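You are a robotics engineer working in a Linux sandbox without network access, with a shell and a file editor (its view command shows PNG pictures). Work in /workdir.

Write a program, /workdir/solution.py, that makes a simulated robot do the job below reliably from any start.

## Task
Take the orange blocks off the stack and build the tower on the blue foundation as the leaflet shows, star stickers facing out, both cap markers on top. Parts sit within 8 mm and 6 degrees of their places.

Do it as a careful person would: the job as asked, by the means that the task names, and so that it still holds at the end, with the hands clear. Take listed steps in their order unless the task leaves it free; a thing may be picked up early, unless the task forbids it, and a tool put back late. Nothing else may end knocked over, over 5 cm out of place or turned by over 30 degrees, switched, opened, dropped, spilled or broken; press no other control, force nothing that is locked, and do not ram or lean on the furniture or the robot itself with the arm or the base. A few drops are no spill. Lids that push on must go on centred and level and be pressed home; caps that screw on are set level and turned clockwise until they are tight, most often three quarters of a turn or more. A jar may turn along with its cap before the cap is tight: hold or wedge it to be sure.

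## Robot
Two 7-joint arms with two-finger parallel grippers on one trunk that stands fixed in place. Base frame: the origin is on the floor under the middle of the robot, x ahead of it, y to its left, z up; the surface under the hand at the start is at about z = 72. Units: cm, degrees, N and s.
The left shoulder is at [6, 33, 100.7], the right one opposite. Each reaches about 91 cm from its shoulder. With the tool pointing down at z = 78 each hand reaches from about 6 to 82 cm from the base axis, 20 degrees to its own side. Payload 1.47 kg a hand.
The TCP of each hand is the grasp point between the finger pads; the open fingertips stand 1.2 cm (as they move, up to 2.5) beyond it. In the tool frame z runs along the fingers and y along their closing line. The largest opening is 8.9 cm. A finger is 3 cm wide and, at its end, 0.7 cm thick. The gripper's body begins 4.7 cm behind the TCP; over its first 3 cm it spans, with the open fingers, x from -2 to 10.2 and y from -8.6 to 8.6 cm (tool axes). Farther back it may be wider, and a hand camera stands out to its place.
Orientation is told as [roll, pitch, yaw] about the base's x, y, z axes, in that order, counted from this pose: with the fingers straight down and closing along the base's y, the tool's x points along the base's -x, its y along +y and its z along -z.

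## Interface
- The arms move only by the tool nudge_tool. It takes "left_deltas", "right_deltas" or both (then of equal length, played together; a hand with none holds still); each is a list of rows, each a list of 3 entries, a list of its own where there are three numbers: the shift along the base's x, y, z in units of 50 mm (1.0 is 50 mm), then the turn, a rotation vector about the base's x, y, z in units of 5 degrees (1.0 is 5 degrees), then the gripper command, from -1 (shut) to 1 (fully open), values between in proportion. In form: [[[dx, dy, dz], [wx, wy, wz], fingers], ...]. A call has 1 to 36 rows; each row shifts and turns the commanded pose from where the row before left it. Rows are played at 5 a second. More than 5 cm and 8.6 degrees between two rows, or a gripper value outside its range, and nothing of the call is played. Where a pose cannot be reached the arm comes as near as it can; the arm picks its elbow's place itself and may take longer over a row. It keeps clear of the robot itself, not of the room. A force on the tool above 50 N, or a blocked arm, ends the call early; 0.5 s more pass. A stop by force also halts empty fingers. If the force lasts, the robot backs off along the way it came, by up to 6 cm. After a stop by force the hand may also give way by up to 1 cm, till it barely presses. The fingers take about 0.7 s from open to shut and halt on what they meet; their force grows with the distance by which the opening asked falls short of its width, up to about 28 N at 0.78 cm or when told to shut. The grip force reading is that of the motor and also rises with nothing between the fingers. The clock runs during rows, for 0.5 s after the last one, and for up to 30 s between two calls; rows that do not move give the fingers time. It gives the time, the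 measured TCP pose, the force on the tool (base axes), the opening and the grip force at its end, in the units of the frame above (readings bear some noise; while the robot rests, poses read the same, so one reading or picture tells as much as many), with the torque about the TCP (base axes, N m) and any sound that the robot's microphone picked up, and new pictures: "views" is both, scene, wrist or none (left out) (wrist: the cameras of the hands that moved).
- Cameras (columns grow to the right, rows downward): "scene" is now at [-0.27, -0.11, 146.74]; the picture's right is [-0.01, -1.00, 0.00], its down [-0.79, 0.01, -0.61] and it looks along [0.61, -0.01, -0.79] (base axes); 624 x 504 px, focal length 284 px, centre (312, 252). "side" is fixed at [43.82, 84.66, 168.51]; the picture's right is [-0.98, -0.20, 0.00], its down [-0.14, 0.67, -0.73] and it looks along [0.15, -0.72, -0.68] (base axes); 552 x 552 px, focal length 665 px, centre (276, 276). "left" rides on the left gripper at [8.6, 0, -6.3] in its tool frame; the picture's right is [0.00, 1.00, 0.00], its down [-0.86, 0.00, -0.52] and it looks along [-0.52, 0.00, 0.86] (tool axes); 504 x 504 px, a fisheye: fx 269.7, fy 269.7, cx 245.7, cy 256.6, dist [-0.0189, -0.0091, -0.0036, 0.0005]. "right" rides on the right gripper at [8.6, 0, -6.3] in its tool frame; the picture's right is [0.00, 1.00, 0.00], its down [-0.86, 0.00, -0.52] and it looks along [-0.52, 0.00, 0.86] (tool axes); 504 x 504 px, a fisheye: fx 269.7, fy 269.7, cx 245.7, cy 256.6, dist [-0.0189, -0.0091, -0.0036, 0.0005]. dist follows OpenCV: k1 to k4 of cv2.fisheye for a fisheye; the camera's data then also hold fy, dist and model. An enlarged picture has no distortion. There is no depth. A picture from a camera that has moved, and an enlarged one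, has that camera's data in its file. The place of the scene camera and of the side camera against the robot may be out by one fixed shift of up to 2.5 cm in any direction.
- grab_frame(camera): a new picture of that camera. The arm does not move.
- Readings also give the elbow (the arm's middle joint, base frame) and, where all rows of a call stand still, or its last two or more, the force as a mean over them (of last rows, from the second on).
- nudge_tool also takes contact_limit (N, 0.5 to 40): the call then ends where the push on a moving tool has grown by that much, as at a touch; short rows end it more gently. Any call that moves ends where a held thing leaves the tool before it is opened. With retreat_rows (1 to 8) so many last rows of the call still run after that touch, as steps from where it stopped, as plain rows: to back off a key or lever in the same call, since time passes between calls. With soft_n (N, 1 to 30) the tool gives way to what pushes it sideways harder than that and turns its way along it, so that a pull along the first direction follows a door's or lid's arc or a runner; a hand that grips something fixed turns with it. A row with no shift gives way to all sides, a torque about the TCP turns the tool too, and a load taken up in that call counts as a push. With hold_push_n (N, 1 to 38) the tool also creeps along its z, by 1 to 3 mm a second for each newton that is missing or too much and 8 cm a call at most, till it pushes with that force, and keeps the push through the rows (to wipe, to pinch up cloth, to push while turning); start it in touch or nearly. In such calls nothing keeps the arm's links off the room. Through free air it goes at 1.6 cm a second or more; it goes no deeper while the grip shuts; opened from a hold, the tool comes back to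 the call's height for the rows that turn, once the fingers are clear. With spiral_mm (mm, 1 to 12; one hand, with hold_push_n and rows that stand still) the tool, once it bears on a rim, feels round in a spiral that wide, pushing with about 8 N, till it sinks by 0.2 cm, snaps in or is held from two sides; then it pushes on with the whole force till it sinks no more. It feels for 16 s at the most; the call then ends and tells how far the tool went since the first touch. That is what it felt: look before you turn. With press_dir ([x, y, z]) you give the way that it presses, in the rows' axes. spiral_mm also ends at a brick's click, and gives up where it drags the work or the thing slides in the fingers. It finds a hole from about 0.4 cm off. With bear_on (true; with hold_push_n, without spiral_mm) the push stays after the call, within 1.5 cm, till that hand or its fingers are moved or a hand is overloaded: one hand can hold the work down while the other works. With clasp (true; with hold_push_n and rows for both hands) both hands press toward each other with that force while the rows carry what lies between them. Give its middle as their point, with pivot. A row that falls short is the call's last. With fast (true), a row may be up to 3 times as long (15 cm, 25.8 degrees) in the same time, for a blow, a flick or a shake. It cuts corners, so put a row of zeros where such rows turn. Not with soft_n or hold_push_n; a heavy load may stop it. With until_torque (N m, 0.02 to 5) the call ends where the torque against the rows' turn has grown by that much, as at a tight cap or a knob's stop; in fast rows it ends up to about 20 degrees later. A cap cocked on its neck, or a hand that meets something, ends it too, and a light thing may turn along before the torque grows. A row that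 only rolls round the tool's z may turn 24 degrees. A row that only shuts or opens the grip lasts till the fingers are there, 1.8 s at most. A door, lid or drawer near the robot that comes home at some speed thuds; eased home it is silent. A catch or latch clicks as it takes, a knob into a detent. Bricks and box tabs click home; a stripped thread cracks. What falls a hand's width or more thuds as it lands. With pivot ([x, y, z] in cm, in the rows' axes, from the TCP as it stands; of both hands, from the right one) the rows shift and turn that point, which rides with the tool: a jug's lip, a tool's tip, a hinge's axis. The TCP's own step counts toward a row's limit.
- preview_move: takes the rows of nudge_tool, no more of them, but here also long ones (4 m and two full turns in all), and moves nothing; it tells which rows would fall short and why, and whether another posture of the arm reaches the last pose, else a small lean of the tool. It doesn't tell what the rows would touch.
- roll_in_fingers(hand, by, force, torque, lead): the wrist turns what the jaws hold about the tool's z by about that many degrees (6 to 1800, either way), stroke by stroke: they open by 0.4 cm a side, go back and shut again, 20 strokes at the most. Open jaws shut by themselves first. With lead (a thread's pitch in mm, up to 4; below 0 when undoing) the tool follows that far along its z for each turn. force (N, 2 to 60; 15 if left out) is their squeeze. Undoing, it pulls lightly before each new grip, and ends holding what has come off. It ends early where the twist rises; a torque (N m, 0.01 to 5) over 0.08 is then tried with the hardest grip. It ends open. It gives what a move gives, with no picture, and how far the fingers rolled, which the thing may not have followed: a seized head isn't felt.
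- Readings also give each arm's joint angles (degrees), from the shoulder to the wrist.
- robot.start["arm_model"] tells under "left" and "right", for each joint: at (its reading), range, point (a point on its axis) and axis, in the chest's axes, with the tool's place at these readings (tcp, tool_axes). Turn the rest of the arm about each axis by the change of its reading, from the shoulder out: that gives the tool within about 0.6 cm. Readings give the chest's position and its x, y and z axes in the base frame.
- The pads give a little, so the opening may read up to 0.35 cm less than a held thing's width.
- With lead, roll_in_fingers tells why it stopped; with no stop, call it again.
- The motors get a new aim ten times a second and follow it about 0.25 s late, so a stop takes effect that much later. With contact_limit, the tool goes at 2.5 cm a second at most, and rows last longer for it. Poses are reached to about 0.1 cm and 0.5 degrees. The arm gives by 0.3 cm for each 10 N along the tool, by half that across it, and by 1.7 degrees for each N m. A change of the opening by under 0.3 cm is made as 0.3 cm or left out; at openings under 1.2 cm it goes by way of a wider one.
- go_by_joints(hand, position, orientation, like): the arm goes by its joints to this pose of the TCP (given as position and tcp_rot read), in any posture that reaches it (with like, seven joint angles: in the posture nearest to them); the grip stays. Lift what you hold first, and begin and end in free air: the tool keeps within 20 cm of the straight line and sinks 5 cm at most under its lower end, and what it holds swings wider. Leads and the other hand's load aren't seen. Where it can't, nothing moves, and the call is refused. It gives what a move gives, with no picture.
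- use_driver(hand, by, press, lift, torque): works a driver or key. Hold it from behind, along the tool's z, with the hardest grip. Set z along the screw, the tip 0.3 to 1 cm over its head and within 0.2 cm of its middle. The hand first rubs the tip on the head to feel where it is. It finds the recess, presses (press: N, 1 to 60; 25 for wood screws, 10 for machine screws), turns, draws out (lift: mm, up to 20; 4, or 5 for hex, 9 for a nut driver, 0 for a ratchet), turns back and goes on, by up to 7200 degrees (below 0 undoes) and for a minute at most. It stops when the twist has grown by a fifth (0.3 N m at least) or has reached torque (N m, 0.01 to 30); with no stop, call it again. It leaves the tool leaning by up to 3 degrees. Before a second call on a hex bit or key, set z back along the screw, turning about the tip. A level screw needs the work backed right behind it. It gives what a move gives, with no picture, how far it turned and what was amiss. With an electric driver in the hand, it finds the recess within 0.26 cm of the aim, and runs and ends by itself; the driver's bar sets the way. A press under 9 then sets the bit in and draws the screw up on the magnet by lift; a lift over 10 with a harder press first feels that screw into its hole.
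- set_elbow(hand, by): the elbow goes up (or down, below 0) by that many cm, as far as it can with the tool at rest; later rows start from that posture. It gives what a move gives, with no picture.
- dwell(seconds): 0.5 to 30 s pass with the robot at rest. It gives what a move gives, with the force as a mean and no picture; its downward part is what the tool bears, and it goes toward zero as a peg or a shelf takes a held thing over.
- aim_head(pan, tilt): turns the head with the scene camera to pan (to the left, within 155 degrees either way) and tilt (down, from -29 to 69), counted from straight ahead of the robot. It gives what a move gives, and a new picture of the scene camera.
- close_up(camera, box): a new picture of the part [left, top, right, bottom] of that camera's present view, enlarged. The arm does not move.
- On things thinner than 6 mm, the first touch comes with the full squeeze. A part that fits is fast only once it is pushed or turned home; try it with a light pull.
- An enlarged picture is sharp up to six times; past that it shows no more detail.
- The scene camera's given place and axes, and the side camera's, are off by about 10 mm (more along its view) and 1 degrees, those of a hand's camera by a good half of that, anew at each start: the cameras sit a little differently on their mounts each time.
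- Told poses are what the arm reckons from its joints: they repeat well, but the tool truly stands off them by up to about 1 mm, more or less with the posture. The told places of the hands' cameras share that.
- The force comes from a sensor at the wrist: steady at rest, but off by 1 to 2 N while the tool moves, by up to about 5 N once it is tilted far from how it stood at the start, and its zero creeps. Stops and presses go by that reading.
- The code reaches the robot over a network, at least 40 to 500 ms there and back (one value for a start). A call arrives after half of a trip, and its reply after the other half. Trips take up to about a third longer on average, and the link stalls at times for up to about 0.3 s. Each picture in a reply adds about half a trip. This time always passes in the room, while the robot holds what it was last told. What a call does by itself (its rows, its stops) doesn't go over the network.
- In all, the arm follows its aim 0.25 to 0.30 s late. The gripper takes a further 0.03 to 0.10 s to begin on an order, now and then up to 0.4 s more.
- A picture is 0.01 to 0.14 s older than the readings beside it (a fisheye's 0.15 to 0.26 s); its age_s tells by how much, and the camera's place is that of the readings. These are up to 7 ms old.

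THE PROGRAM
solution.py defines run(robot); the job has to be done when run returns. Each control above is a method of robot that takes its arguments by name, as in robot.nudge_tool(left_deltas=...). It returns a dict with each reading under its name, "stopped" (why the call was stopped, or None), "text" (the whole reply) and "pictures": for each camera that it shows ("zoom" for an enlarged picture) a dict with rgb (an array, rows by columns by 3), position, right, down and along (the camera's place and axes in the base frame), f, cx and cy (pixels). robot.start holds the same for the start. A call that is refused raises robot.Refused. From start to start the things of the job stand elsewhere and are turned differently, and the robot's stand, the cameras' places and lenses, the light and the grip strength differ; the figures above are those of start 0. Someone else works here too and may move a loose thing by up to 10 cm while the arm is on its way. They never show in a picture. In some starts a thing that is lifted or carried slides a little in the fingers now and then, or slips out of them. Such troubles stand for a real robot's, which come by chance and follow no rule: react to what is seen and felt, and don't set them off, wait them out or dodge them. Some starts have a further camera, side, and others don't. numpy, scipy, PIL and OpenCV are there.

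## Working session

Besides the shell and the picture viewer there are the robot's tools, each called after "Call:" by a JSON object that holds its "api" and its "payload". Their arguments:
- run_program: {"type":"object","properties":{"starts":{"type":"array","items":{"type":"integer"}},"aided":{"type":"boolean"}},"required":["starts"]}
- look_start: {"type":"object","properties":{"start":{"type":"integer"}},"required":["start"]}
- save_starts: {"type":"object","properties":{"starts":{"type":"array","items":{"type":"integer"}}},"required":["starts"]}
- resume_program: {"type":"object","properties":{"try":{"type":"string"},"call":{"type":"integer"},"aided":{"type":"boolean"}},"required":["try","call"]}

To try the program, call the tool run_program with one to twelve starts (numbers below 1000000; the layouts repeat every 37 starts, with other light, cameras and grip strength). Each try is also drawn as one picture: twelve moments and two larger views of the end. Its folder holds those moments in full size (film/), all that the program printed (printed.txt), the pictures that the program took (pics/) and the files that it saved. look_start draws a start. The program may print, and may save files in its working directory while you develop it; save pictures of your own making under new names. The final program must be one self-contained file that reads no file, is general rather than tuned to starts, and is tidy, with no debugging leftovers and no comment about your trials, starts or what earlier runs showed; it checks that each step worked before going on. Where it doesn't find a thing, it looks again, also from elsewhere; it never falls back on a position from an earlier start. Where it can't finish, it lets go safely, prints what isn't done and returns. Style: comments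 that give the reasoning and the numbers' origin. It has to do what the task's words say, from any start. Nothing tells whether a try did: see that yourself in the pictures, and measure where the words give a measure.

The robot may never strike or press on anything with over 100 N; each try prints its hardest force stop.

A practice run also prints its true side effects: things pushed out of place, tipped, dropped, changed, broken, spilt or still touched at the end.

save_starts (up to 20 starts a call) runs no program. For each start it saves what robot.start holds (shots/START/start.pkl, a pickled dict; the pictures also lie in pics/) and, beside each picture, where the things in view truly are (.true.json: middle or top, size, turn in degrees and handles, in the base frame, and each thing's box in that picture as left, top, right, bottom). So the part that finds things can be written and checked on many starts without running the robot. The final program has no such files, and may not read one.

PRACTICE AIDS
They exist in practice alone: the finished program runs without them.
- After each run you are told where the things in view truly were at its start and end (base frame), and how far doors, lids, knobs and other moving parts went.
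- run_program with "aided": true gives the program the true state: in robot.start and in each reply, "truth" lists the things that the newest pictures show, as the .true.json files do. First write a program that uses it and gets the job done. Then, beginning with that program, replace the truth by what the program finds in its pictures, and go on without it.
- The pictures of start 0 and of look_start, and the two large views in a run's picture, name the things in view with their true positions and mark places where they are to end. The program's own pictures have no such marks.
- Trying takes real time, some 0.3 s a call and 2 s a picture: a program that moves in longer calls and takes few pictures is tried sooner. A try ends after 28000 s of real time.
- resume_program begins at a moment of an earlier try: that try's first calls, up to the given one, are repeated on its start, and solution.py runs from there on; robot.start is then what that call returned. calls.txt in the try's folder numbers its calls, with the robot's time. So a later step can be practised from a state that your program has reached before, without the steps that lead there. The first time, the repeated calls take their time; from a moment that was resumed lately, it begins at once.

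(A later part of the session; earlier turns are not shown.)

```bash
cd /workdir && ls -la . src exp runs && cat src/10_head.py
```

```text
.:
total 68
drwxr-xr-x  9 agent agent 4096 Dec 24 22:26 .
drwxr-xr-x 22 root  root  4096 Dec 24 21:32 ..
drwxr-xr-x  2 agent agent 4096 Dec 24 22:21 exp
-rw-r--r--  1 agent agent  476 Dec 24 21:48 mont.py
-rw-r--r--  1 agent agent 2366 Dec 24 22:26 offplan.py
drwxr-xr-x  2 agent agent 4096 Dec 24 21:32 pics
-rw-r--r--  1 agent agent 1449 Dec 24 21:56 reach.py
drwxr-xr-x  9 agent agent 4096 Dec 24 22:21 runs
-rw-r--r--  1 agent agent  998 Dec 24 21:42 sheet.py
drwxr-xr-x 39 agent agent 4096 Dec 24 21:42 shots
-rw-r--r--  1 agent agent 3734 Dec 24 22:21 solution.py
drwxr-xr-x  2 agent agent 4096 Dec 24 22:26 src
drwxr-xr-x  3 agent agent 4096 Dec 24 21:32 start0
-rw-r--r--  1 agent agent  894 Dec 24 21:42 summ.py
-rw-r--r--  1 agent agent  843 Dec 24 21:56 truth.py
drwxr-xr-x  2 agent agent 4096 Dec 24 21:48 v

exp:
total 32
drwxr-xr-x 2 agent agent 4096 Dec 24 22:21 .
drwxr-xr-x 9 agent agent 4096 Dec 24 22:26 ..
-rw-r--r-- 1 agent agent 2561 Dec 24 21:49 base.py
-rw-r--r-- 1 agent agent 1151 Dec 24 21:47 e1.py
-rw-r--r-- 1 agent agent 1901 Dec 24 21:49 e2.py
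-rw-r--r-- 1 agent agent 1666 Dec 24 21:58 e3.py
-rw-r--r-- 1 agent agent 2704 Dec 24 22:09 e4.py
-rw-r--r-- 1 agent agent 1173 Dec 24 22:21 e5.py

runs:
total 36
drwxr-xr-x 9 agent agent 4096 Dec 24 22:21 .
drwxr-xr-x 9 agent agent 4096 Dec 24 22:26 ..
drwxr-xr-x 4 agent agent 4096 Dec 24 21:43 003_start24
drwxr-xr-x 4 agent agent 4096 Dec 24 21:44 004_start24
drwxr-xr-x 4 agent agent 4096 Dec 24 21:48 005_start24
drwxr-xr-x 4 agent agent 4096 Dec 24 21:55 006_start24
drwxr-xr-x 4 agent agent 4096 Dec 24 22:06 007_start18
drwxr-xr-x 4 agent agent 4096 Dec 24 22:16 008_start29
drwxr-xr-x 4 agent agent 4096 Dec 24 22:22 009_start29

src:
total 40
drwxr-xr-x 2 agent agent  4096 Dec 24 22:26 .
drwxr-xr-x 9 agent agent  4096 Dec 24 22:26 ..
-rw-r--r-- 1 agent agent  6138 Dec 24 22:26 10_head.py
-rw-r--r-- 1 agent agent  8838 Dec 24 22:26 20_motion.py
-rw-r--r-- 1 agent agent 10453 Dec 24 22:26 40_plan.py
"""Builds the leaflet's block tower on the blue foundation.

The blocks are wider than the jaws open, so each is carried by one stud, and each cap by one wall.
Everything is found with the two hand cameras, by fitting the known shapes to the pictures.
Units are cm and degrees; a pose is a 4 x 4 matrix in the base frame.
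"""
import itertools

import cv2
import numpy as np
from scipy import ndimage
from scipy.spatial.transform import Rotation

# Sizes of the kit. A part's frame lies in the middle of its underside, x along its length.
PITCH = 10.3                     # from stud to stud
STUD_HEIGHT = 2.5
STUD_WIDTH = 5.3                 # near its foot, where the pads take it
CAP_WALL = 0.8
BODY = {'block': (20.3, 10.1, 10.2), 'cap': (8.6, 8.6, 9.4),
        'foundation': (43.7, 23.0, 3.0), 'stack': (43.7, 33.4, 3.0)}
STUD_GRID = {'block': (2, 1), 'cap': (0, 0), 'foundation': (4, 2), 'stack': (4, 3)}
LEAFLET = (19.3, 42.0, 26.5)     # an A-frame: depth, width, height; its print faces its -x
PLATE, LAYER = BODY['foundation'][2], BODY['block'][2]
TABLE = 72.0                     # as the task gives it; the cameras refine it

HANDS = ('left', 'right')
DOWN = np.diag([-1.0, 1.0, -1.0])    # the tool's axes at roll = pitch = yaw = 0


class Trouble(Exception):
    """A step did not go as planned; the hand is free again and the step may be tried anew."""


class GiveUp(Exception):
    """The job cannot be finished."""


# ---------------------------------------------------------------- poses

def pose(rotation=np.eye(3), position=(0, 0, 0)):
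    T = np.eye(4)
    T[:3, :3], T[:3, 3] = rotation, position
    return T


def turn(vector):
    """The rotation matrix of a rotation vector in degrees."""
    return Rotation.from_rotvec(np.asarray(vector, float), degrees=True).as_matrix()


def turn_vector(matrix):
    return Rotation.from_matrix(matrix).as_rotvec(degrees=True)


def upright(x, y, z, yaw=0.0):
    return pose(turn([0, 0, yaw]), (x, y, z))


def yaw_of(T):
    return np.degrees(np.arctan2(T[1, 0], T[0, 0]))


def tilt_of(T):
    return np.degrees(np.arccos(np.clip(T[2, 2], -1, 1)))


def inverse(T):
    return np.linalg.inv(T)


def apply(T, points):
    """Points (n x 3) through one pose or a stack of poses."""
    return np.asarray(points) @ np.swapaxes(T[..., :3, :3], -1, -2) + T[..., None, :3, 3]


def shifted(T, offset):
    out = np.array(T, float)
    out[..., :3, 3] += offset
    return out


def raised(T, height):
    return shifted(T, (0, 0, height))


def grid(*axes):
    return np.array(list(itertools.product(*axes)), float).reshape(-1, len(axes))


def wrap(angle, period=360.0):
    return (angle + period / 2) % period - period / 2


# ---------------------------------------------------------------- the things on the table

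class Part:
    """A block, cap, plate or the leaflet. A starred block has its sticker on its -y side."""

    def __init__(self, kind, T, starred=False, plate=None):
        self.kind, self.T, self.starred = kind, T, starred
        self.plate = plate           # the plate that it stands on and would move with

    def studs(self):
        """The middles of the studs' feet, in the part's frame."""
        nx, ny = STUD_GRID[self.kind]
        return grid((np.arange(nx) - (nx - 1) / 2) * PITCH, (np.arange(ny) - (ny - 1) / 2) * PITCH,
                    [BODY[self.kind][2]])

    def boxes(self):
        """The solid as boxes in the part's frame: middles and half sizes, the body first."""
        if self.kind == 'leaflet':
            depth, width, height = LEAFLET
            steps = np.array([1, 2, 3, 4]) / 4       # the A-frame as a staircase that encloses it
            half = np.c_[depth / 2 * (1.25 - steps), np.full(4, width / 2), height * steps / 2]
            return half * (0, 0, 1), half
        size = np.array(BODY[self.kind])
        studs = self.studs() + (0, 0, STUD_HEIGHT / 2)
        stud = np.array([STUD_WIDTH, STUD_WIDTH, STUD_HEIGHT]) / 2
        return np.vstack([size * (0, 0, 0.5), studs]), np.vstack([size / 2] + [stud] * len(studs))

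    def middle(self):
        return apply(self.T, [(0, 0, BODY[self.kind][2] / 2)])[0]

    def skin(self):
        """Points on the underside and round the top, closer together than a stud is wide."""
        length, width, height = BODY[self.kind]
        xs = np.linspace(-length / 2, length / 2, int(length / 4) + 2)
        ys = np.linspace(-width / 2, width / 2, int(width / 4) + 2)
        return np.vstack([grid(xs, ys, [0]), grid(xs[[0, -1]], ys[[0, -1]], [height / 2, height])])


class Obstacles:
    """Parts as upright prisms that reach down to the table: nothing is ever passed from below."""

    def __init__(self, parts, table, wall):
        self.table, self.wall = table, wall
        rows = []
        for part in parts:
            middles, halves = part.boxes()
            R = part.T[:3, :3]
            level = R[:, np.argmin(abs(R[2, :2]))]            # an axis of the part that lies level
            along = level[:2] / np.linalg.norm(level[:2])
            axes = np.array([[*along, 0], [-along[1], along[0], 0], [0, 0, 1]])
            middles, halves = apply(part.T, middles), halves @ abs(axes @ R).T
            rows += [(*m[:2], *along, *h[:2], m[2] + h[2]) for m, h in zip(middles, halves)]
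        self.prisms = np.array(rows, np.float32).reshape(-1, 7)

    def lift_needed(self, points, radii):
        """How far each set of balls (... x n x 3) must rise to be clear; below 0 where it is clear."""
        points, radii = points.astype(np.float32), np.asarray(radii, np.float32)
        need = self.table + radii - points[..., 2]
        for x, y, cos, sin, half_x, half_y, top in self.prisms:
            dx, dy = points[..., 0] - x, points[..., 1] - y
            out_x = np.maximum(abs(dx * cos + dy * sin) - half_x, 0)
            out_y = np.maximum(abs(dy * cos - dx * sin) - half_y, 0)
            inside = radii ** 2 - out_x ** 2 - out_y ** 2
            need = np.maximum(need, np.where(inside > 0, top + np.sqrt(abs(inside)) - points[..., 2], -99))
        return np.where(points[..., 0] + radii > self.wall, 99, need).max(-1)
```

```bash
cd /workdir && cat src/20_motion.py
```

```text
# ---------------------------------------------------------------- reach and free paths

def fingertip(gap):
    """How far the fingertips stand beyond the TCP: 1.2 cm when open, 2.5 cm when shut, on an arc."""
    return np.interp(gap, [0, 3, 5.3, 7.1, 8.9], [2.5, 2.4, 2.1, 1.75, 1.2])


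def hand_points(gap, fingers=True):
    """Points on the hull of the hand in the tool frame, taken from pictures of it."""
    sides, half = (-1, 1), gap / 2
    points = [grid(sides, [-half - 4.1, half + 4.1], [-5.6]),             # knuckles
              grid([-2.1, 2.1], [-4.8, 0, 4.8], [-4.7]),                  # body
              grid([-2.9, 2.9], [-4.8, 0, 4.8], [-10]),
              grid([-3.6, 3.6], [-4.5, 0, 4.5], [-14, -18, -22, -27]),    # flange and last link
              grid([-5.3], [-2.2, 2.2], [-7.8, -11.4]),                   # the box on its back
              grid([7.5, 10.2], [-1.4, 1.4], [-6.2, -9.5])]               # camera
    if fingers:
        points.append(grid([-1.5, 1.5], [-half - 1.3, 0, half + 1.3], [fingertip(gap), -2]))
    return np.vstack(points)


def to_coordinates(T):
    """A tool pose as x, y, z, yaw and the two parts of its lean; a carried part stays level as yaw runs."""
    M = T[:3, :3] @ DOWN
    quaternion = Rotation.from_matrix(M).as_quat()
    yaw = wrap(2 * np.degrees(np.arctan2(quaternion[2], quaternion[3])))
    return np.r_[T[:3, 3], yaw, turn_vector(turn([0, 0, -yaw]) @ M)[:2]]


def to_poses(coordinates):
    c = np.atleast_2d(coordinates)
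    zero = np.zeros(len(c))
    T = np.tile(np.eye(4), (len(c), 1, 1))
    T[:, :3, :3] = turn(np.c_[zero, zero, c[:, 3]]) @ turn(np.c_[c[:, 4:], zero]) @ DOWN
    T[:, :3, 3] = c[:, :3]
    return T


# Weights that make cm and degrees comparable: a row may take 5 cm or 8.6 degrees.
EFFORT = np.array([1, 1, 1, 0.5, 0.5, 0.5])


class Reach:
    """What one arm can reach, from the link lengths in robot.start['arm_model']."""
    SPARE = 0.6          # cm kept from the full stretch
    NEAREST = 22.0       # cm from shoulder to wrist, below which the arm folds onto itself
    ROLL_GAP = 18.0      # the last joint stops 5 degrees short of camera-to-shoulder; the rest is for the elbow's swing

    def __init__(self, start, hand):
        model = start['arm_model'][hand]
        chest = pose(np.array(start['chest axes']).T, start['chest position'])
        points = apply(chest, np.array(model['point'] + [model['tcp']]))
        self.shoulder, elbow, wrist, tcp = points[[1, 3, 5, 7]]
        tool_z = chest[:3, :3] @ np.array(model['tool_axes'][2])
        self.upper, self.fore = np.linalg.norm(elbow - self.shoulder), np.linalg.norm(wrist - elbow)
        self.behind = (tcp - wrist) @ tool_z                 # the wrist lies this far behind the TCP ...
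        self.aside = np.linalg.norm(tcp - wrist - self.behind * tool_z)    # ... and this far off its axis

    def wrist(self, T):
        """The wrist's place nearest the shoulder, and its bearing round the tool's z from the camera."""
        on_axis = T[..., :3, 3] - self.behind * T[..., :3, 2]
        x, y = (np.sum((self.shoulder - on_axis) * T[..., :3, k], -1) for k in (0, 1))
        roll = np.arctan2(y, x)
        side = np.cos(roll)[..., None] * T[..., :3, 0] + np.sin(roll)[..., None] * T[..., :3, 1]
        return on_axis + self.aside * side, np.degrees(roll)

    def spare(self, T):
        """The stretch left at each pose, in cm; below 0 where it is out of reach."""
        wrist, roll = self.wrist(T)
        distance = np.linalg.norm(wrist - self.shoulder, axis=-1)
        spare = self.upper + self.fore - self.SPARE - distance
        return np.where((distance > self.NEAREST) & (abs(roll) > self.ROLL_GAP), spare, -99)

    def balls(self, T, points, margin):
        """Balls round the given tool points and along the forearm, with the elbow up."""
        wrist = self.wrist(T)[0]
        line = wrist - self.shoulder
        distance = np.linalg.norm(line, axis=-1, keepdims=True)
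        line = line / distance
        up = np.array([0, 0, 1.0]) - line * line[..., 2:]
        up /= np.linalg.norm(up, axis=-1, keepdims=True)
        along = (self.upper ** 2 - self.fore ** 2 + distance ** 2) / (2 * distance)
        elbow = self.shoulder + along * line + np.sqrt(np.maximum(self.upper ** 2 - along ** 2, 0)) * up
        # The elbow swings as it likes, so only half of its height over the line is counted on.
        elbow = (elbow + self.shoulder + along * line) / 2
        forearm = np.stack([wrist + share * (elbow - wrist) for share in (0, 0.2, 0.4, 0.6, 0.8)], -2)
        radii = np.r_[np.zeros(len(points)), np.full(5, 6.0)] + margin
        return np.concatenate([apply(T, points), forearm], -2), radii

    def clear(self, T, points, obstacles, margin):
        return obstacles.lift_needed(*self.balls(T, points, margin)) <= 0

    def route(self, start, goal, points, obstacles, margin, headroom):
        """The lowest free path between two poses as rows of coordinates, or None.

        The way over the ground is straight or bent towards the shoulder; the height follows what has to be
        passed, plus as much of the headroom as the arm can reach.
        """
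        a, b = to_coordinates(start), to_coordinates(goal)
        short = wrap(b[3] - a[3])
        inward = self.shoulder[:2] - (a[:2] + b[:2]) / 2
        inward /= np.linalg.norm(inward)
        timings = ((0, 1), (0.25, 0.75), (0, 0.5), (0.5, 1))          # when along the way the hand turns
        for bend, spin, (begin, end) in itertools.product((0, 8, 16, 26, -10), (short, short - 360 * np.sign(short)), timings):
            step = np.r_[b[:2] - a[:2], 0, spin, b[4:] - a[4:]]
            s = np.linspace(0, 1, int((np.linalg.norm(step * EFFORT) + 2 * abs(bend)) / 1.5) + 3)
            path = a + np.outer(s, step)
            path[:, 3:] = a[3:] + np.outer(np.clip((s - begin) / (end - begin), 0, 1), step[3:])
            path[:, :2] += np.outer(np.sin(np.pi * s) * bend, inward)
            path[:, 2] = min(a[2], b[2])
            path = self._with_heights(path, a[2], b[2], points, obstacles, margin, headroom)
            if path is not None:
                return path
        return None

    def _with_heights(self, path, first, last, points, obstacles, margin, headroom):
        T = to_poses(path)
        if (abs(self.wrist(T)[1]) < self.ROLL_GAP).any():
            return None
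        need = path[:, 2] + obstacles.lift_needed(*self.balls(T, points, margin))
        need = ndimage.maximum_filter1d(need, 3)          # covers what lies between two samples
        need[[0, -1]] = np.maximum(need[[0, -1]], (first - headroom, last - headroom))
        # Rise once and sink once, with no dips between.
        hull = np.minimum(np.maximum.accumulate(need), np.maximum.accumulate(need[::-1])[::-1])
        for extra in np.linspace(headroom, 0, 4):
            height = hull + extra
            if extra == headroom:                         # with reach to spare, ramps replace the steps
                distance = abs(np.subtract.outer(*[np.arange(len(path))] * 2))
                height = np.maximum(height, (height - 3.0 * distance).max(1))
            height = np.maximum(height, min(first, last))
            out = np.vstack([path[:1], path, path[-1:]])
            out[:, 2] = np.r_[first, max(height[0], first), height[1:-1], max(height[-1], last), last]
            T = to_poses(out[1:-1])
            if (self.spare(T) >= -0.2).all() and self.clear(T, points, obstacles, margin - 0.3).all():
                return out
        return None


def timed(path, speed):
    """The path cut into calls of at most 34 rows, which speed up and slow down gently and ease round corners."""
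    path = np.asarray(path, float)
    run = np.r_[0, np.cumsum(np.linalg.norm(np.diff(path, axis=0) * EFFORT, axis=1) + 1e-6)]

    def at(distance):
        return np.stack([np.interp(distance, run, column) for column in path.T], 1)

    gain = 1.0           # cm per row per row: 0.25 m/s^2, far too little to swing a block in the fingers
    for calls in itertools.count(1):
        pieces = []
        for begin, end in itertools.pairwise(np.linspace(0, run[-1], calls + 1)):
            s = np.linspace(begin, end, int((end - begin) / 0.25) + 3)
            kink = np.linalg.norm((at(np.clip(s - 1.5, 0, run[-1])) + at(np.clip(s + 1.5, 0, run[-1])) - 2 * at(s)) * EFFORT, axis=1)
            limit = np.minimum(speed, 2.0 / (kink + 1e-6))
            limit[[0, -1]] = min(speed, 0.3)
            v = np.sqrt((limit ** 2 + 2 * gain * abs(s[:, None] - s)).min(1))
            clock = np.r_[0, np.cumsum(2 * np.diff(s) / (v[1:] + v[:-1]))]
            pieces.append(at(np.interp(np.linspace(0, clock[-1], int(clock[-1]) + 2), clock, s)))
        if max(map(len, pieces)) <= 35:
            return [to_poses(piece) for piece in pieces]
```

```bash
cd /workdir && cat src/40_plan.py && cat offplan.py truth.py
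```

```text
# ---------------------------------------------------------------- the leaflet, and how to get a part to its place

class Slot:
    """A place in the tower, in the foundation's frame."""

    def __init__(self, name, kind, x, y, layer, yaw=0, starred=False):
        self.name, self.kind, self.starred = name, kind, starred
        self.T = upright(x * PITCH, y * PITCH, PLATE + layer * LAYER, yaw)
        self.part = None


def tower_steps():
    """The leaflet's steps 2 to 6, with x to the right and y to the back. Half a turn leaves the tower the same."""
    return [[Slot(f'step 2, block {n + 1}', 'block', x, 0, 0, 90) for n, x in enumerate((-1.5, -0.5, 0.5, 1.5))],
            [Slot(f'step 3, block {n + 1}', 'block', x, 0.5, 1) for n, x in enumerate((-1, 1))],
            [Slot(f'step 4, block {n + 1}', 'block', x, -0.5, 1) for n, x in enumerate((-1, 1))],
            [Slot('step 5, back starred block', 'block', 0, 0.5, 2, 180, True),
             Slot('step 5, front starred block', 'block', 0, -0.5, 2, 0, True)],
            [Slot('step 6, back cap', 'cap', -0.5, 0.5, 3), Slot('step 6, front cap', 'cap', 0.5, -0.5, 3)]]


class Grips:
    """All ways to hold a kind of part: tool poses in the part's frame, and what each costs.

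    The jaws close along a block's length, so that its weight does not turn it between the pads. The hand may
    then lean about that line to reach further. A stud tapers, so a leaning pad bears on its lowest corner
    alone: that corner goes to the stud's middle, right over the block's centre line.
    """

    def __init__(self, kind):
        poses, leans = [], []
        if kind == 'block':
            self.width, self.opening = STUD_WIDTH, 7.4
            for stud, side, lean in itertools.product((-1, 1), (0, 180), (-20, -10, 0, 12, 20, 30, 40, 50, 60)):
                R = turn([lean, 0, 0]) @ turn([0, 0, -90]) @ DOWN
                corner = R @ (-1.5 * np.sign(lean), 0, fingertip(STUD_WIDTH))
                foot = upright(stud * PITCH / 2, 0, LAYER + 0.35, side)       # 0.35 cm under the fingertips
                poses.append(foot @ pose(R, -corner))
                leans.append(lean)
        else:
            self.width, self.opening = CAP_WALL, 3.4
            for wall, side, lean in itertools.product((0, 90, 180, 270), (0, 180), (-20, -10, 0, 10, 20, 30, 40)):
                R = turn([lean, 0, 0]) @ turn([0, 0, -90]) @ DOWN
                rim = upright(0, 0, 0, wall) @ upright((BODY['cap'][0] - CAP_WALL) / 2, 0, BODY['cap'][2] - 0.3, side)
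                poses.append(rim @ pose(R, (0, -0.01 * lean, 0)))             # centred in the 7 cm mouth
                leans.append(lean)
        self.T, leans = np.array(poses), np.array(leans)
        self.cost = np.where(leans < 0, 2 - leans / 5, (leans > 0) * 1.5 + leans / 12 + (leans > 50) * 6)


GRIPS = {kind: Grips(kind) for kind in ('block', 'cap')}
UNSEAT = STUD_HEIGHT + 0.8       # a lift that takes a part off its studs
HOVER = STUD_HEIGHT + 1.7        # where a carried part waits over its place, with room for a slide in the fingers


class Spot:
    """Where a part is to be set down: on a plate's studs (pose in the plate's frame) or on the table."""

    def __init__(self, plate, T, tip=0.0):
        self.plate, self.local = plate, T
        # Beyond the arm's reach a block is brought in tipped up by this angle, its near bottom edge first.
        self.tip = tip

    def seated(self):
        return self.local if self.plate is None else self.plate.T @ self.local

    def released(self):
        edge = upright(-np.sign(self.tip) * BODY['block'][0] / 2, 0, 0)
        return self.seated() @ edge @ pose(turn([0, -self.tip, 0])) @ inverse(edge)


class Carry:
    """One hand takes one part, in one grip, to one spot."""

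    def __init__(self, hand, part, grip, spot):
        self.hand, self.part, self.grip, self.spot = hand, part, grip, spot


class Planner:
    def __init__(self, world, reach):
        self.world, self.reach = world, reach

    def sidestep(self, part, T):
        """A small shift away from the parts that stand right beside this pose, to go up or down clear of them."""
        away = np.zeros(2)
        size = np.array(BODY[part.kind][:2]) / 2
        for other in self.world.parts:
            if other is not part and other.kind in GRIPS and abs(other.T[2, 3] - T[2, 3]) < LAYER / 2:
                relative = inverse(T) @ other.T
                gap = abs(relative[:2, 3]) - size - abs(relative[:2, :2]) @ BODY[other.kind][:2] / 2
                if gap.max() < 1.5 and gap.min() < -2:
                    away[gap.argmax()] -= np.sign(relative[gap.argmax(), 3])
        return T[:3, :2] @ np.sign(away) * 1.6

    def grip_costs(self, hand, part, T, lift, obstacles):
        """For each grip, the cost of holding the part at pose T and just over it; infinite where it can't be done."""
        grips, reach = GRIPS[part.kind], self.reach[hand]
        tools = T @ grips.T
        over = shifted(tools, self.sidestep(part, T) + (0, 0, lift))
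        spare = np.min([reach.spare(tools), reach.spare(raised(tools, lift)), reach.spare(over)], 0)
        good = spare >= 0
        if good.any():
            good[good] = reach.clear(tools[good], hand_points(grips.opening, fingers=False), obstacles, 0.8)
        return np.where(good, np.maximum(3 - spare, 0), np.inf)

    def carry_path(self, hand, part, held, start, spot):
        """From a tool pose to the hover over the spot, holding the part at pose held in the tool frame."""
        hover = shifted(spot.released() @ inverse(held), self.sidestep(part, spot.seated()) + (0, 0, HOVER))
        points = np.vstack([hand_points(GRIPS[part.kind].width), apply(held, part.skin())])
        return self.reach[hand].route(start, hover, points, self.world.obstacles(part), 1.3, 1.8)

    def options(self, part, T, spots):
        """Carries of the part from pose T to any of the spots, as (cost, carry), the cheapest first."""
        grips, obstacles, found = GRIPS[part.kind], self.world.obstacles(part), []
        for hand in HANDS:
            taking = grips.cost + self.grip_costs(hand, part, T, UNSEAT, obstacles)
            for spot in spots if np.isfinite(taking).any() else ():
                goal = spot.released()
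                cost = taking + self.grip_costs(hand, part, goal, HOVER, obstacles) + 1.5 * abs(spot.tip) + 10 * bool(spot.tip)
                rolls = [self.reach[hand].wrist(P @ grips.T)[1] % 360 for P in (T, goal)]
                cost = cost + abs(rolls[1] - rolls[0]) / 60 + np.linalg.norm(goal[:2, 3] - T[:2, 3]) / 25
                found += [(cost[k], Carry(hand, part, grips.T[k], spot)) for k in np.flatnonzero(np.isfinite(cost))]
        return sorted(found, key=lambda option: option[0])

    def works(self, carry, T):
        start = shifted(T @ carry.grip, self.sidestep(carry.part, T) + (0, 0, UNSEAT))
        return self.carry_path(carry.hand, carry.part, inverse(carry.grip), start, carry.spot) is not None

    def best(self, part, T, spots):
        """The cheapest carry that also has a free path, with its cost."""
        return next(((cost, carry) for cost, carry in self.options(part, T, spots)[:8] if self.works(carry, T)),
                    (np.inf, None))

    def resting_spots(self, part, slots):
        """Free studs where a part can wait to be taken in another grip or by the other hand."""
        spots = []
        for plate in (self.world.stack, self.world.foundation):
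            tops = {}                # the highest free stud over each stud of the plate
            for other in self.world.parts:
                if other is plate or (other.plate is plate and other is not part and other.kind == 'block'):
                    for x, y, z in apply(inverse(plate.T) @ other.T, other.studs()):
                        key = (round(2 * x / PITCH), round(2 * y / PITCH))
                        tops[key] = max(tops.get(key, 0), PLATE + LAYER * round((z - PLATE) / LAYER))
            pairs = itertools.combinations(tops, 2) if part.kind == 'block' else zip(tops, tops)
            for a, b in pairs:
                if tops[a] == tops[b] and abs(a[0] - b[0]) + abs(a[1] - b[1]) <= 2:
                    T = upright((a[0] + b[0]) * PITCH / 4, (a[1] + b[1]) * PITCH / 4, tops[a], 90 * (a[0] == b[0]))
                    # Never on a place that the leaflet keeps for a part to come, and never squeezed between two.
                    kept = plate is self.world.foundation and any(np.allclose(T[:3, 3], s.T[:3, 3], atol=1) for s in slots)
                    if not kept and np.linalg.norm((plate.T @ T)[:3, 3] - part.T[:3, 3]) > 1:
                        spots += [Spot(plate, T @ upright(0, 0, 0, yaw)) for yaw in (0, 180)]
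        return spots

    def plan(self, parts, slot, later):
        """The first carry on the cheapest way of getting any of the parts into the slot, and whether it ends there."""
        turns = (0,) if slot.starred else (0, 180) if slot.kind == 'block' else (0, 90, 180, 270)
        goals = [Spot(self.world.foundation, slot.T @ upright(0, 0, 0, yaw)) for yaw in turns]
        for tips in ((0,), (4, 8, 12, 16, 20))[:2 if slot.kind == 'block' else 1]:
            spots = [Spot(g.plate, g.local, sign * tip) for g in goals for tip in tips for sign in (1, -1)[:1 + bool(tip)]]
            cost, carry = min((self.best(part, part.T, spots) for part in parts), key=lambda option: option[0])
            relays = []
            for part in parts if cost > RELAY_COST + 5 + 1.5 * tips[0] else ():
                for rest in self.resting_spots(part, later):
                    second = self.options(part, rest.seated(), spots)
                    first = self.options(part, part.T, [rest]) if second else []
                    if first:
                        relays.append((first[0][0] + second[0][0] + RELAY_COST, part, rest))
            for estimate, part, rest in sorted(relays, key=lambda relay: relay[0])[:10]:
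                if estimate < cost:
                    first, second = self.best(part, part.T, [rest]), self.best(part, rest.seated(), spots)
                    if first[0] + second[0] + RELAY_COST < cost:
                        cost, carry = first[0] + second[0] + RELAY_COST, first[1]
            if carry:
                return carry, any(carry.spot is spot for spot in spots)
        return None, False


RELAY_COST = 10.0    # a set-down on the way weighs about as much as a very steep lean

import sys,time,pickle
exec(''.join(open(f'/workdir/src/{f}').read() for f in ('10_head.py','20_motion.py','40_plan.py')))
from truth import layout
class W:
    def obstacles(s,skip=None): return Obstacles([p for p in s.parts if p is not skip],72,s.wall)
def world(i):
    L=layout(i); w=W()
    fx,fy,fa=L['found']; fa=wrap(fa+90,180)-90
    w.foundation=Part('foundation',upright(fx,fy,72,fa)); w.stack=Part('stack',upright(*L['stack'][:2],72,L['stack'][2]))
    w.parts=[w.foundation,w.stack]
    for x in (-1,1):
        for y in (-1,0,1):
            for l in (0,1)[:1+(y>=0)]:
                w.parts.append(Part('block',w.stack.T@upright(x*PITCH,y*PITCH,3+l*LAYER),y<0,w.stack))
    for c in L['caps']: w.parts.append(Part('cap',upright(c[0],c[1],72,c[2])))
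    w.wall=max(apply(p.T,p.skin())[:,0].max() for p in w.parts)+5
    return w
if __name__=='__main__':
  for i in [int(a) for a in sys.argv[1:]] or range(37):
    st=pickle.load(open(f'/workdir/shots/{i}/start.pkl','rb')); w=world(i); t0=time.time()
    P=Planner(w,{h:Reach(st,h) for h in HANDS}); steps=tower_steps(); out=''
    for k,step in enumerate(steps):
        step.sort(key=lambda s:-min(np.linalg.norm((w.foundation.T@s.T)[:2,3]-r.shoulder[:2]) for r in P.reach.values()))
        if k==0: step.sort(key=lambda s,x=step[0].T[0,3]:abs(s.T[0,3]-x))
        for slot in step:
            for n in range(4):
                used=[s.part for st_ in steps for s in st_]
                free=[p for p in w.parts if p.kind==slot.kind and p.starred==slot.starred and p not in used and not any(o.kind=='block' and 5<o.T[2,3]-p.T[2,3]<15 and np.linalg.norm(o.T[:2,3]-p.T[:2,3])<9 for o in w.parts)]
                if k==0: 
                    hi=[p for p in free if p.T[2,3]>80 or p.plate is w.foundation]; free=hi or free
                c,done=P.plan(free,slot,[s for st_ in steps for s in st_ if not s.part])
                if c is None: out+=' FAIL'; c=Carry('x',free[0],None,Spot(w.foundation,slot.T)); done=True
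                else:
                    lean=np.degrees(np.arcsin(c.grip[2,0])); out+=f" {c.hand[0].upper()}{lean:.0f}"+(f't{abs(c.spot.tip)}' if c.spot.tip else '')+('' if done else '>')
                c.part.T=c.spot.seated(); c.part.plate=c.spot.plate
                if done: slot.part=c.part; break
        out+=' |'
    print(i,out,f'{time.time()-t0:.1f}s',flush=True)
import json,glob,numpy as np,pickle
def Rz2(a): a=np.radians(a); return np.array([[np.cos(a),-np.sin(a)],[np.sin(a),np.cos(a)]])
def layout(i):
    T={}
    for f in glob.glob(f'/workdir/shots/{i}/pics/*.true.json'):
        for t in json.load(open(f))['things']: T[(t['name'],tuple(t['centre']))]=t
    T=list(T.values())
    F=[t for t in T if t['name'].startswith('found')][0]
    st=sorted([t for t in T if t['name'].startswith('star')],key=lambda t:t['centre'][0])
    d=np.array(st[1]['centre'][:2])-st[0]['centre'][:2]; a=np.degrees(np.arctan2(d[1],d[0]))
    c=np.mean([t['centre'][:2] for t in T if 'block' in t['name'] and t['centre'][2]<85],0)
    caps=[(t['centre'][0],t['centre'][1],t['yaw']) for t in T if t['name'].startswith('cap')]
    return dict(found=(F['centre'][0],F['centre'][1],F['yaw']),stack=(c[0],c[1],a),caps=caps)
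```

```bash
cd /workdir && cat exp/base.py exp/e5.py mont.py; ls shots/0 shots/0/pics; cat shots/0/pics/000_left.true.json | head -80
```

```text
import numpy as np, cv2, pickle, time
from scipy.spatial.transform import Rotation as Rot
R_DOWN=np.diag([-1.,1.,-1.])
def Rz(a): return Rot.from_euler('z',a,degrees=True).as_matrix()
def Ry(a): return Rot.from_euler('y',a,degrees=True).as_matrix()
def Rx(a): return Rot.from_euler('x',a,degrees=True).as_matrix()
class Bot:
    def __init__(s,robot):
        s.r=robot; s.last=robot.start; s.grip={'left':1.,'right':1.}; s.n=0
    def pos(s,h): return np.array(s.last[h+'_position'],float)
    def rot(s,h): return Rot.from_euler('xyz',s.last[h+'_tcp_rot'],degrees=True).as_matrix()@R_DOWN
    def show(s,h,tag=''):
        l=s.last
        print(tag,'t',l['t'],'p',l[h+'_position'],l[h+'_tcp_rot'],'F',l[h+'_contact_force'],'T',l[h+'_torque'],'gap',l[h+'_finger_gap'],l[h+'_gripper_force'],'q',l[h+'_joint angles'],'stop',l['stopped'], [x for x in l['text'].split('\n') if not x.startswith(('left_','right_','t:','chest','head'))])
    def rows(s,h,rows,**kw):
        s.last=s.r.nudge_tool(**{h+'_deltas':rows},**kw); return s.last
    def move(s,h,p,R=None,step=3.5,rv=None,grip=None,**kw):
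        if grip is not None: s.grip[h]=grip
        d=np.array(p,float)-s.pos(h)
        if rv is None: rv=np.zeros(3) if R is None else Rot.from_matrix(R@s.rot(h).T).as_rotvec(degrees=True)
        rv=np.array(rv,float)
        n=int(max(np.linalg.norm(d)/step,np.linalg.norm(rv)/7,0))+1
        rows=[[(d/n/5).tolist(),(rv/n/5).tolist(),s.grip[h]]]*n
        for i in range(0,n,36): s.rows(h,rows[i:i+36],**kw)
        return s.last
    def fingers(s,h,g):
        s.grip[h]=g
        return s.rows(h,[[[0,0,0],[0,0,0],g]]*3)
    def pic(s,cam,name,box=None):
        r=s.r.grab_frame(camera=cam) if box is None else s.r.close_up(camera=cam,box=box)
        p=r['pictures'][cam if box is None else 'zoom']
        pickle.dump((p,{k:v for k,v in s.last.items() if k!='pictures'},r.get('truth')),open(name+'.pkl','wb'))
        cv2.imwrite(name+'.png',p['rgb'][...,::-1]); return r
    def dwell(s,t=0.5):
        s.last=s.r.dwell(seconds=t); return s.last
def things(r):
    t=r.get('truth'); return (t['things'] if isinstance(t,dict) else t) or []
def near(r,c):
    t=min(things(r),key=lambda t:np.linalg.norm(np.array(t['centre'])-c)); return t['centre'],t['yaw'],t['tilt']
def brief(b,h,tag):
    l=b.last; print(tag,'p',l[h+'_position'],l[h+'_tcp_rot'],'F',l[h+'_contact_force'],'T',l[h+'_torque'],'gap',l[h+'_finger_gap'],'stop',(l['stopped'] or '')[:60],[x for x in l['text'].split('\n') if not x.startswith(('left','right','t:','chest','head','stopped'))])
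def run(robot):
    b=Bot(robot); h='right'
    b.move(h,[50,-33,105],rv=[0,0,-180]); b.dwell(1); b.show(h)
    for dx in (21,21.5,22,22.5,23,24):
        r=robot.preview_move(right_deltas=[[[0,0,0],[0,0,0],1],[[dx/5-1,0,0],[0,0,0],1]])
        print(dx+45,{k:v for k,v in r.items() if k!='pictures'})
    for x in (66,68,69,70,71,72,73,74):
        b.move(h,[x,-33,100],Rz(-180)@R_DOWN,step=1); b.dwell(0.5); l=b.last; print(x,l[h+'_position'],l[h+'_tcp_rot'],l[h+'_joint angles'],l[h+'_elbow'])
    b.move(h,[50,-33,105],Rz(-180)@R_DOWN);
    print(b.last['text'])
    for i in range(8):
        s=(-1)**i
        b.rows(h,[[[0.2*s,0.3*s,0.1*s],[0,0,s*0.5],1]]*4); p=b.last[h+'_position'],b.last[h+'_tcp_rot']; b.dwell(0.5); print(p,b.last[h+'_position'],b.last[h+'_tcp_rot'])
    b.move(h,[45,-15,112],Rz(-180)@R_DOWN,grip=0.5)
    b.move('left',[45,40,115],rv=[0,0,-90]);b.move('left',[45,35,118],rv=[0,0,-170])
    b.move('left',[45,22,112],Rx(-110)@Rz(-270)@R_DOWN)
    r=b.pic('left','g0'); print({k:v for k,v in r.items() if k!='pictures'})
    b.pic('left','g1',[130,130,370,370])
    b.move(h,[45,-15,112],Rz(-90)@R_DOWN)
    b.pic('left','g2',[130,130,370,370])
import cv2,numpy as np,sys
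out,cols,sc=sys.argv[1],int(sys.argv[2]),float(sys.argv[3]); fs=sys.argv[4:]
ims=[cv2.imread(f) for f in fs]
H=max(i.shape[0] for i in ims); W=max(i.shape[1] for i in ims)
ims=[cv2.copyMakeBorder(i,0,H-i.shape[0],0,W-i.shape[1],0) for i in ims]
while len(ims)%cols: ims.append(np.zeros_like(ims[0]))
m=np.vstack([np.hstack(ims[i:i+cols]) for i in range(0,len(ims),cols)])
cv2.imwrite(out,cv2.resize(m,None,fx=sc,fy=sc,interpolation=cv2.INTER_AREA))
shots/0:
pics
start.pkl

shots/0/pics:
000_left.json
000_left.png
000_left.true.json
000_right.json
000_right.png
000_right.true.json
000_scene.json
000_scene.png
000_scene.true.json
000_side.json
000_side.png
000_side.true.json
{"time_s": 0.0, "things": [{"name": "foundation plate", "centre": [69.6, -9.6, 74.8], "size": [43.7, 23.0, 5.5], "yaw": 11.0, "tilt": 0, "foot_top_z": [72.0, 77.5], "box": [-22, 227, 40, 347]}, {"name": "practice block", "centre": [55.4, 24.9, 91.5], "size": [10.1, 20.3, 12.7], "yaw": -85.0, "tilt": 0, "foot_top_z": [85.2, 97.9], "box": [4, 246, 84, 366]}, {"name": "practice block", "centre": [76.0, 26.7, 91.5], "size": [10.1, 20.3, 12.7], "yaw": -85.0, "tilt": 0, "foot_top_z": [85.2, 97.9], "box": [53, 355, 88, 390]}, {"name": "practice block", "centre": [54.6, 35.2, 91.5], "size": [10.1, 20.3, 12.7], "yaw": -85.0, "tilt": 0, "foot_top_z": [85.2, 97.9], "box": [36, 240, 145, 370]}, {"name": "practice block", "centre": [75.1, 37.0, 91.5], "size": [10.1, 20.3, 12.7], "yaw": -85.0, "tilt": 0, "foot_top_z": [85.2, 97.9], "box": [114, 327, 173, 423]}, {"name": "practice block", "centre": [55.4, 24.9, 81.3], "size": [10.1, 20.3, 12.7], "yaw": -85.0, "tilt": 0, "foot_top_z": [75.0, 87.7], "box": [33, 223, 89, 250]}, {"name": "practice block", "centre": [76.0, 26.7, 81.3], "size": [10.1, 20.3, 12.7], "yaw": -85.0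, "tilt": 0, "foot_top_z": [75.0, 87.7]}, {"name": "practice block", "centre": [54.6, 35.2, 81.3], "size": [10.1, 20.3, 12.7], "yaw": -85.0, "tilt": 0, "foot_top_z": [75.0, 87.7], "box": [67, 216, 154, 327]}, {"name": "practice block", "centre": [75.1, 37.0, 81.3], "size": [10.1, 20.3, 12.7], "yaw": -85.0, "tilt": 0, "foot_top_z": [75.0, 87.7], "box": [139, 298, 177, 382]}, {"name": "starred practice block", "centre": [56.3, 14.6, 81.3], "size": [10.1, 20.3, 12.7], "yaw": -85.0, "tilt": 0, "foot_top_z": [75.0, 87.7], "box": [8, 230, 55, 273]}, {"name": "starred practice block", "centre": [76.9, 16.4, 81.3], "size": [10.1, 20.3, 12.7], "yaw": -85.0, "tilt": 0, "foot_top_z": [75.0, 87.7]}, {"name": "cap marker", "centre": [60.4, -49.8, 76.7], "size": [8.6, 8.6, 9.4], "yaw": 119.0, "tilt": 0, "foot_top_z": [72.0, 81.4], "box": [-46, 256, -33, 295]}, {"name": "cap marker", "centre": [59.3, -34.5, 76.7], "size": [8.6, 8.6, 9.4], "yaw": 44.0, "tilt": 0, "foot_top_z": [72.0, 81.4], "box": [-41, 252, -12, 297]}]}
```

View /workdir/start0/pics/000_side.png

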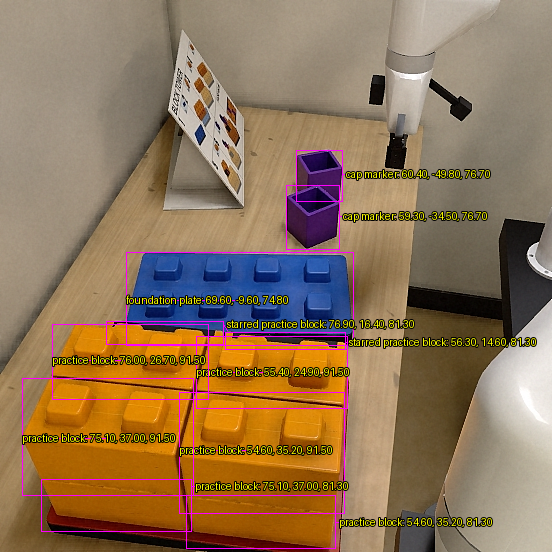

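View /workdir/start0/pics/000_right.png

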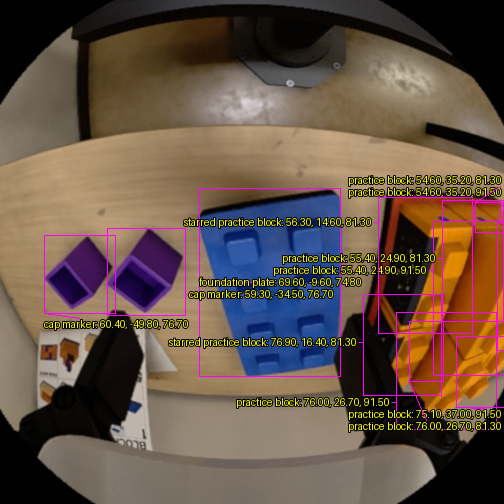

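```bash
cd /workdir && ls runs/* v && python3 offplan.py 7 13
```

```text
runs/003_start24:
calls.txt
film
film.png
pics
printed.txt
solution.py

runs/004_start24:
calls.txt
film
film.png
l1.png
l2.png
l3.png
l4.png
leaf.png
pics
printed.txt
solution.py
st.png

runs/005_start24:
a1.pkl
a1.png
a1z.pkl
a1z.png
a2.pkl
a2.png
a3.pkl
a3.png
a4.pkl
a4.png
a5.pkl
a5.png
a6.pkl
a6.png
b1.pkl
b1.png
calls.txt
film
film.png
pics
printed.txt
solution.py

runs/006_start24:
b1.pkl
b1.png
b2.pkl
b2.png
calls.txt
film
film.png
pics
printed.txt
solution.py
t0.pkl
t0.png
t30.pkl
t30.png
t45.pkl
t45.png
t55.pkl
t55.png
u0.pkl
u0.png
u30.pkl
u30.png
u45.pkl
u45.png
u55.pkl
u55.png

runs/007_start18:
calls.txt
film
film.png
pics
printed.txt
solution.py
x.pkl
x.png

runs/008_start29:
c1.pkl
c1.png
c2.pkl
c2.png
c3.pkl
c3.png
c4.pkl
c4.png
c5.pkl
c5.png
c6.pkl
c6.png
calls.txt
film
film.png
pics
printed.txt
solution.py
u1.pkl
u1.png
u2.pkl
u2.png

runs/009_start29:
calls.txt
film
film.png
g0.pkl
g0.png
g1.pkl
g1.png
g2.pkl
g2.png
pics
printed.txt
solution.py

v:
all.txt
l.png
m.png
sheet0.png
sheet12.png
sheet24.png
sheet36.png
7  L0 L0 L0 L0 | L0 L0 | L0 L0 | L0 L0 | R0 FAIL | 3.3s
13  L0 L12 L40 L0> R0 | R12 R30 | L0 L0> R0 | R0 R40 | R0 FAIL | 3.2s
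```

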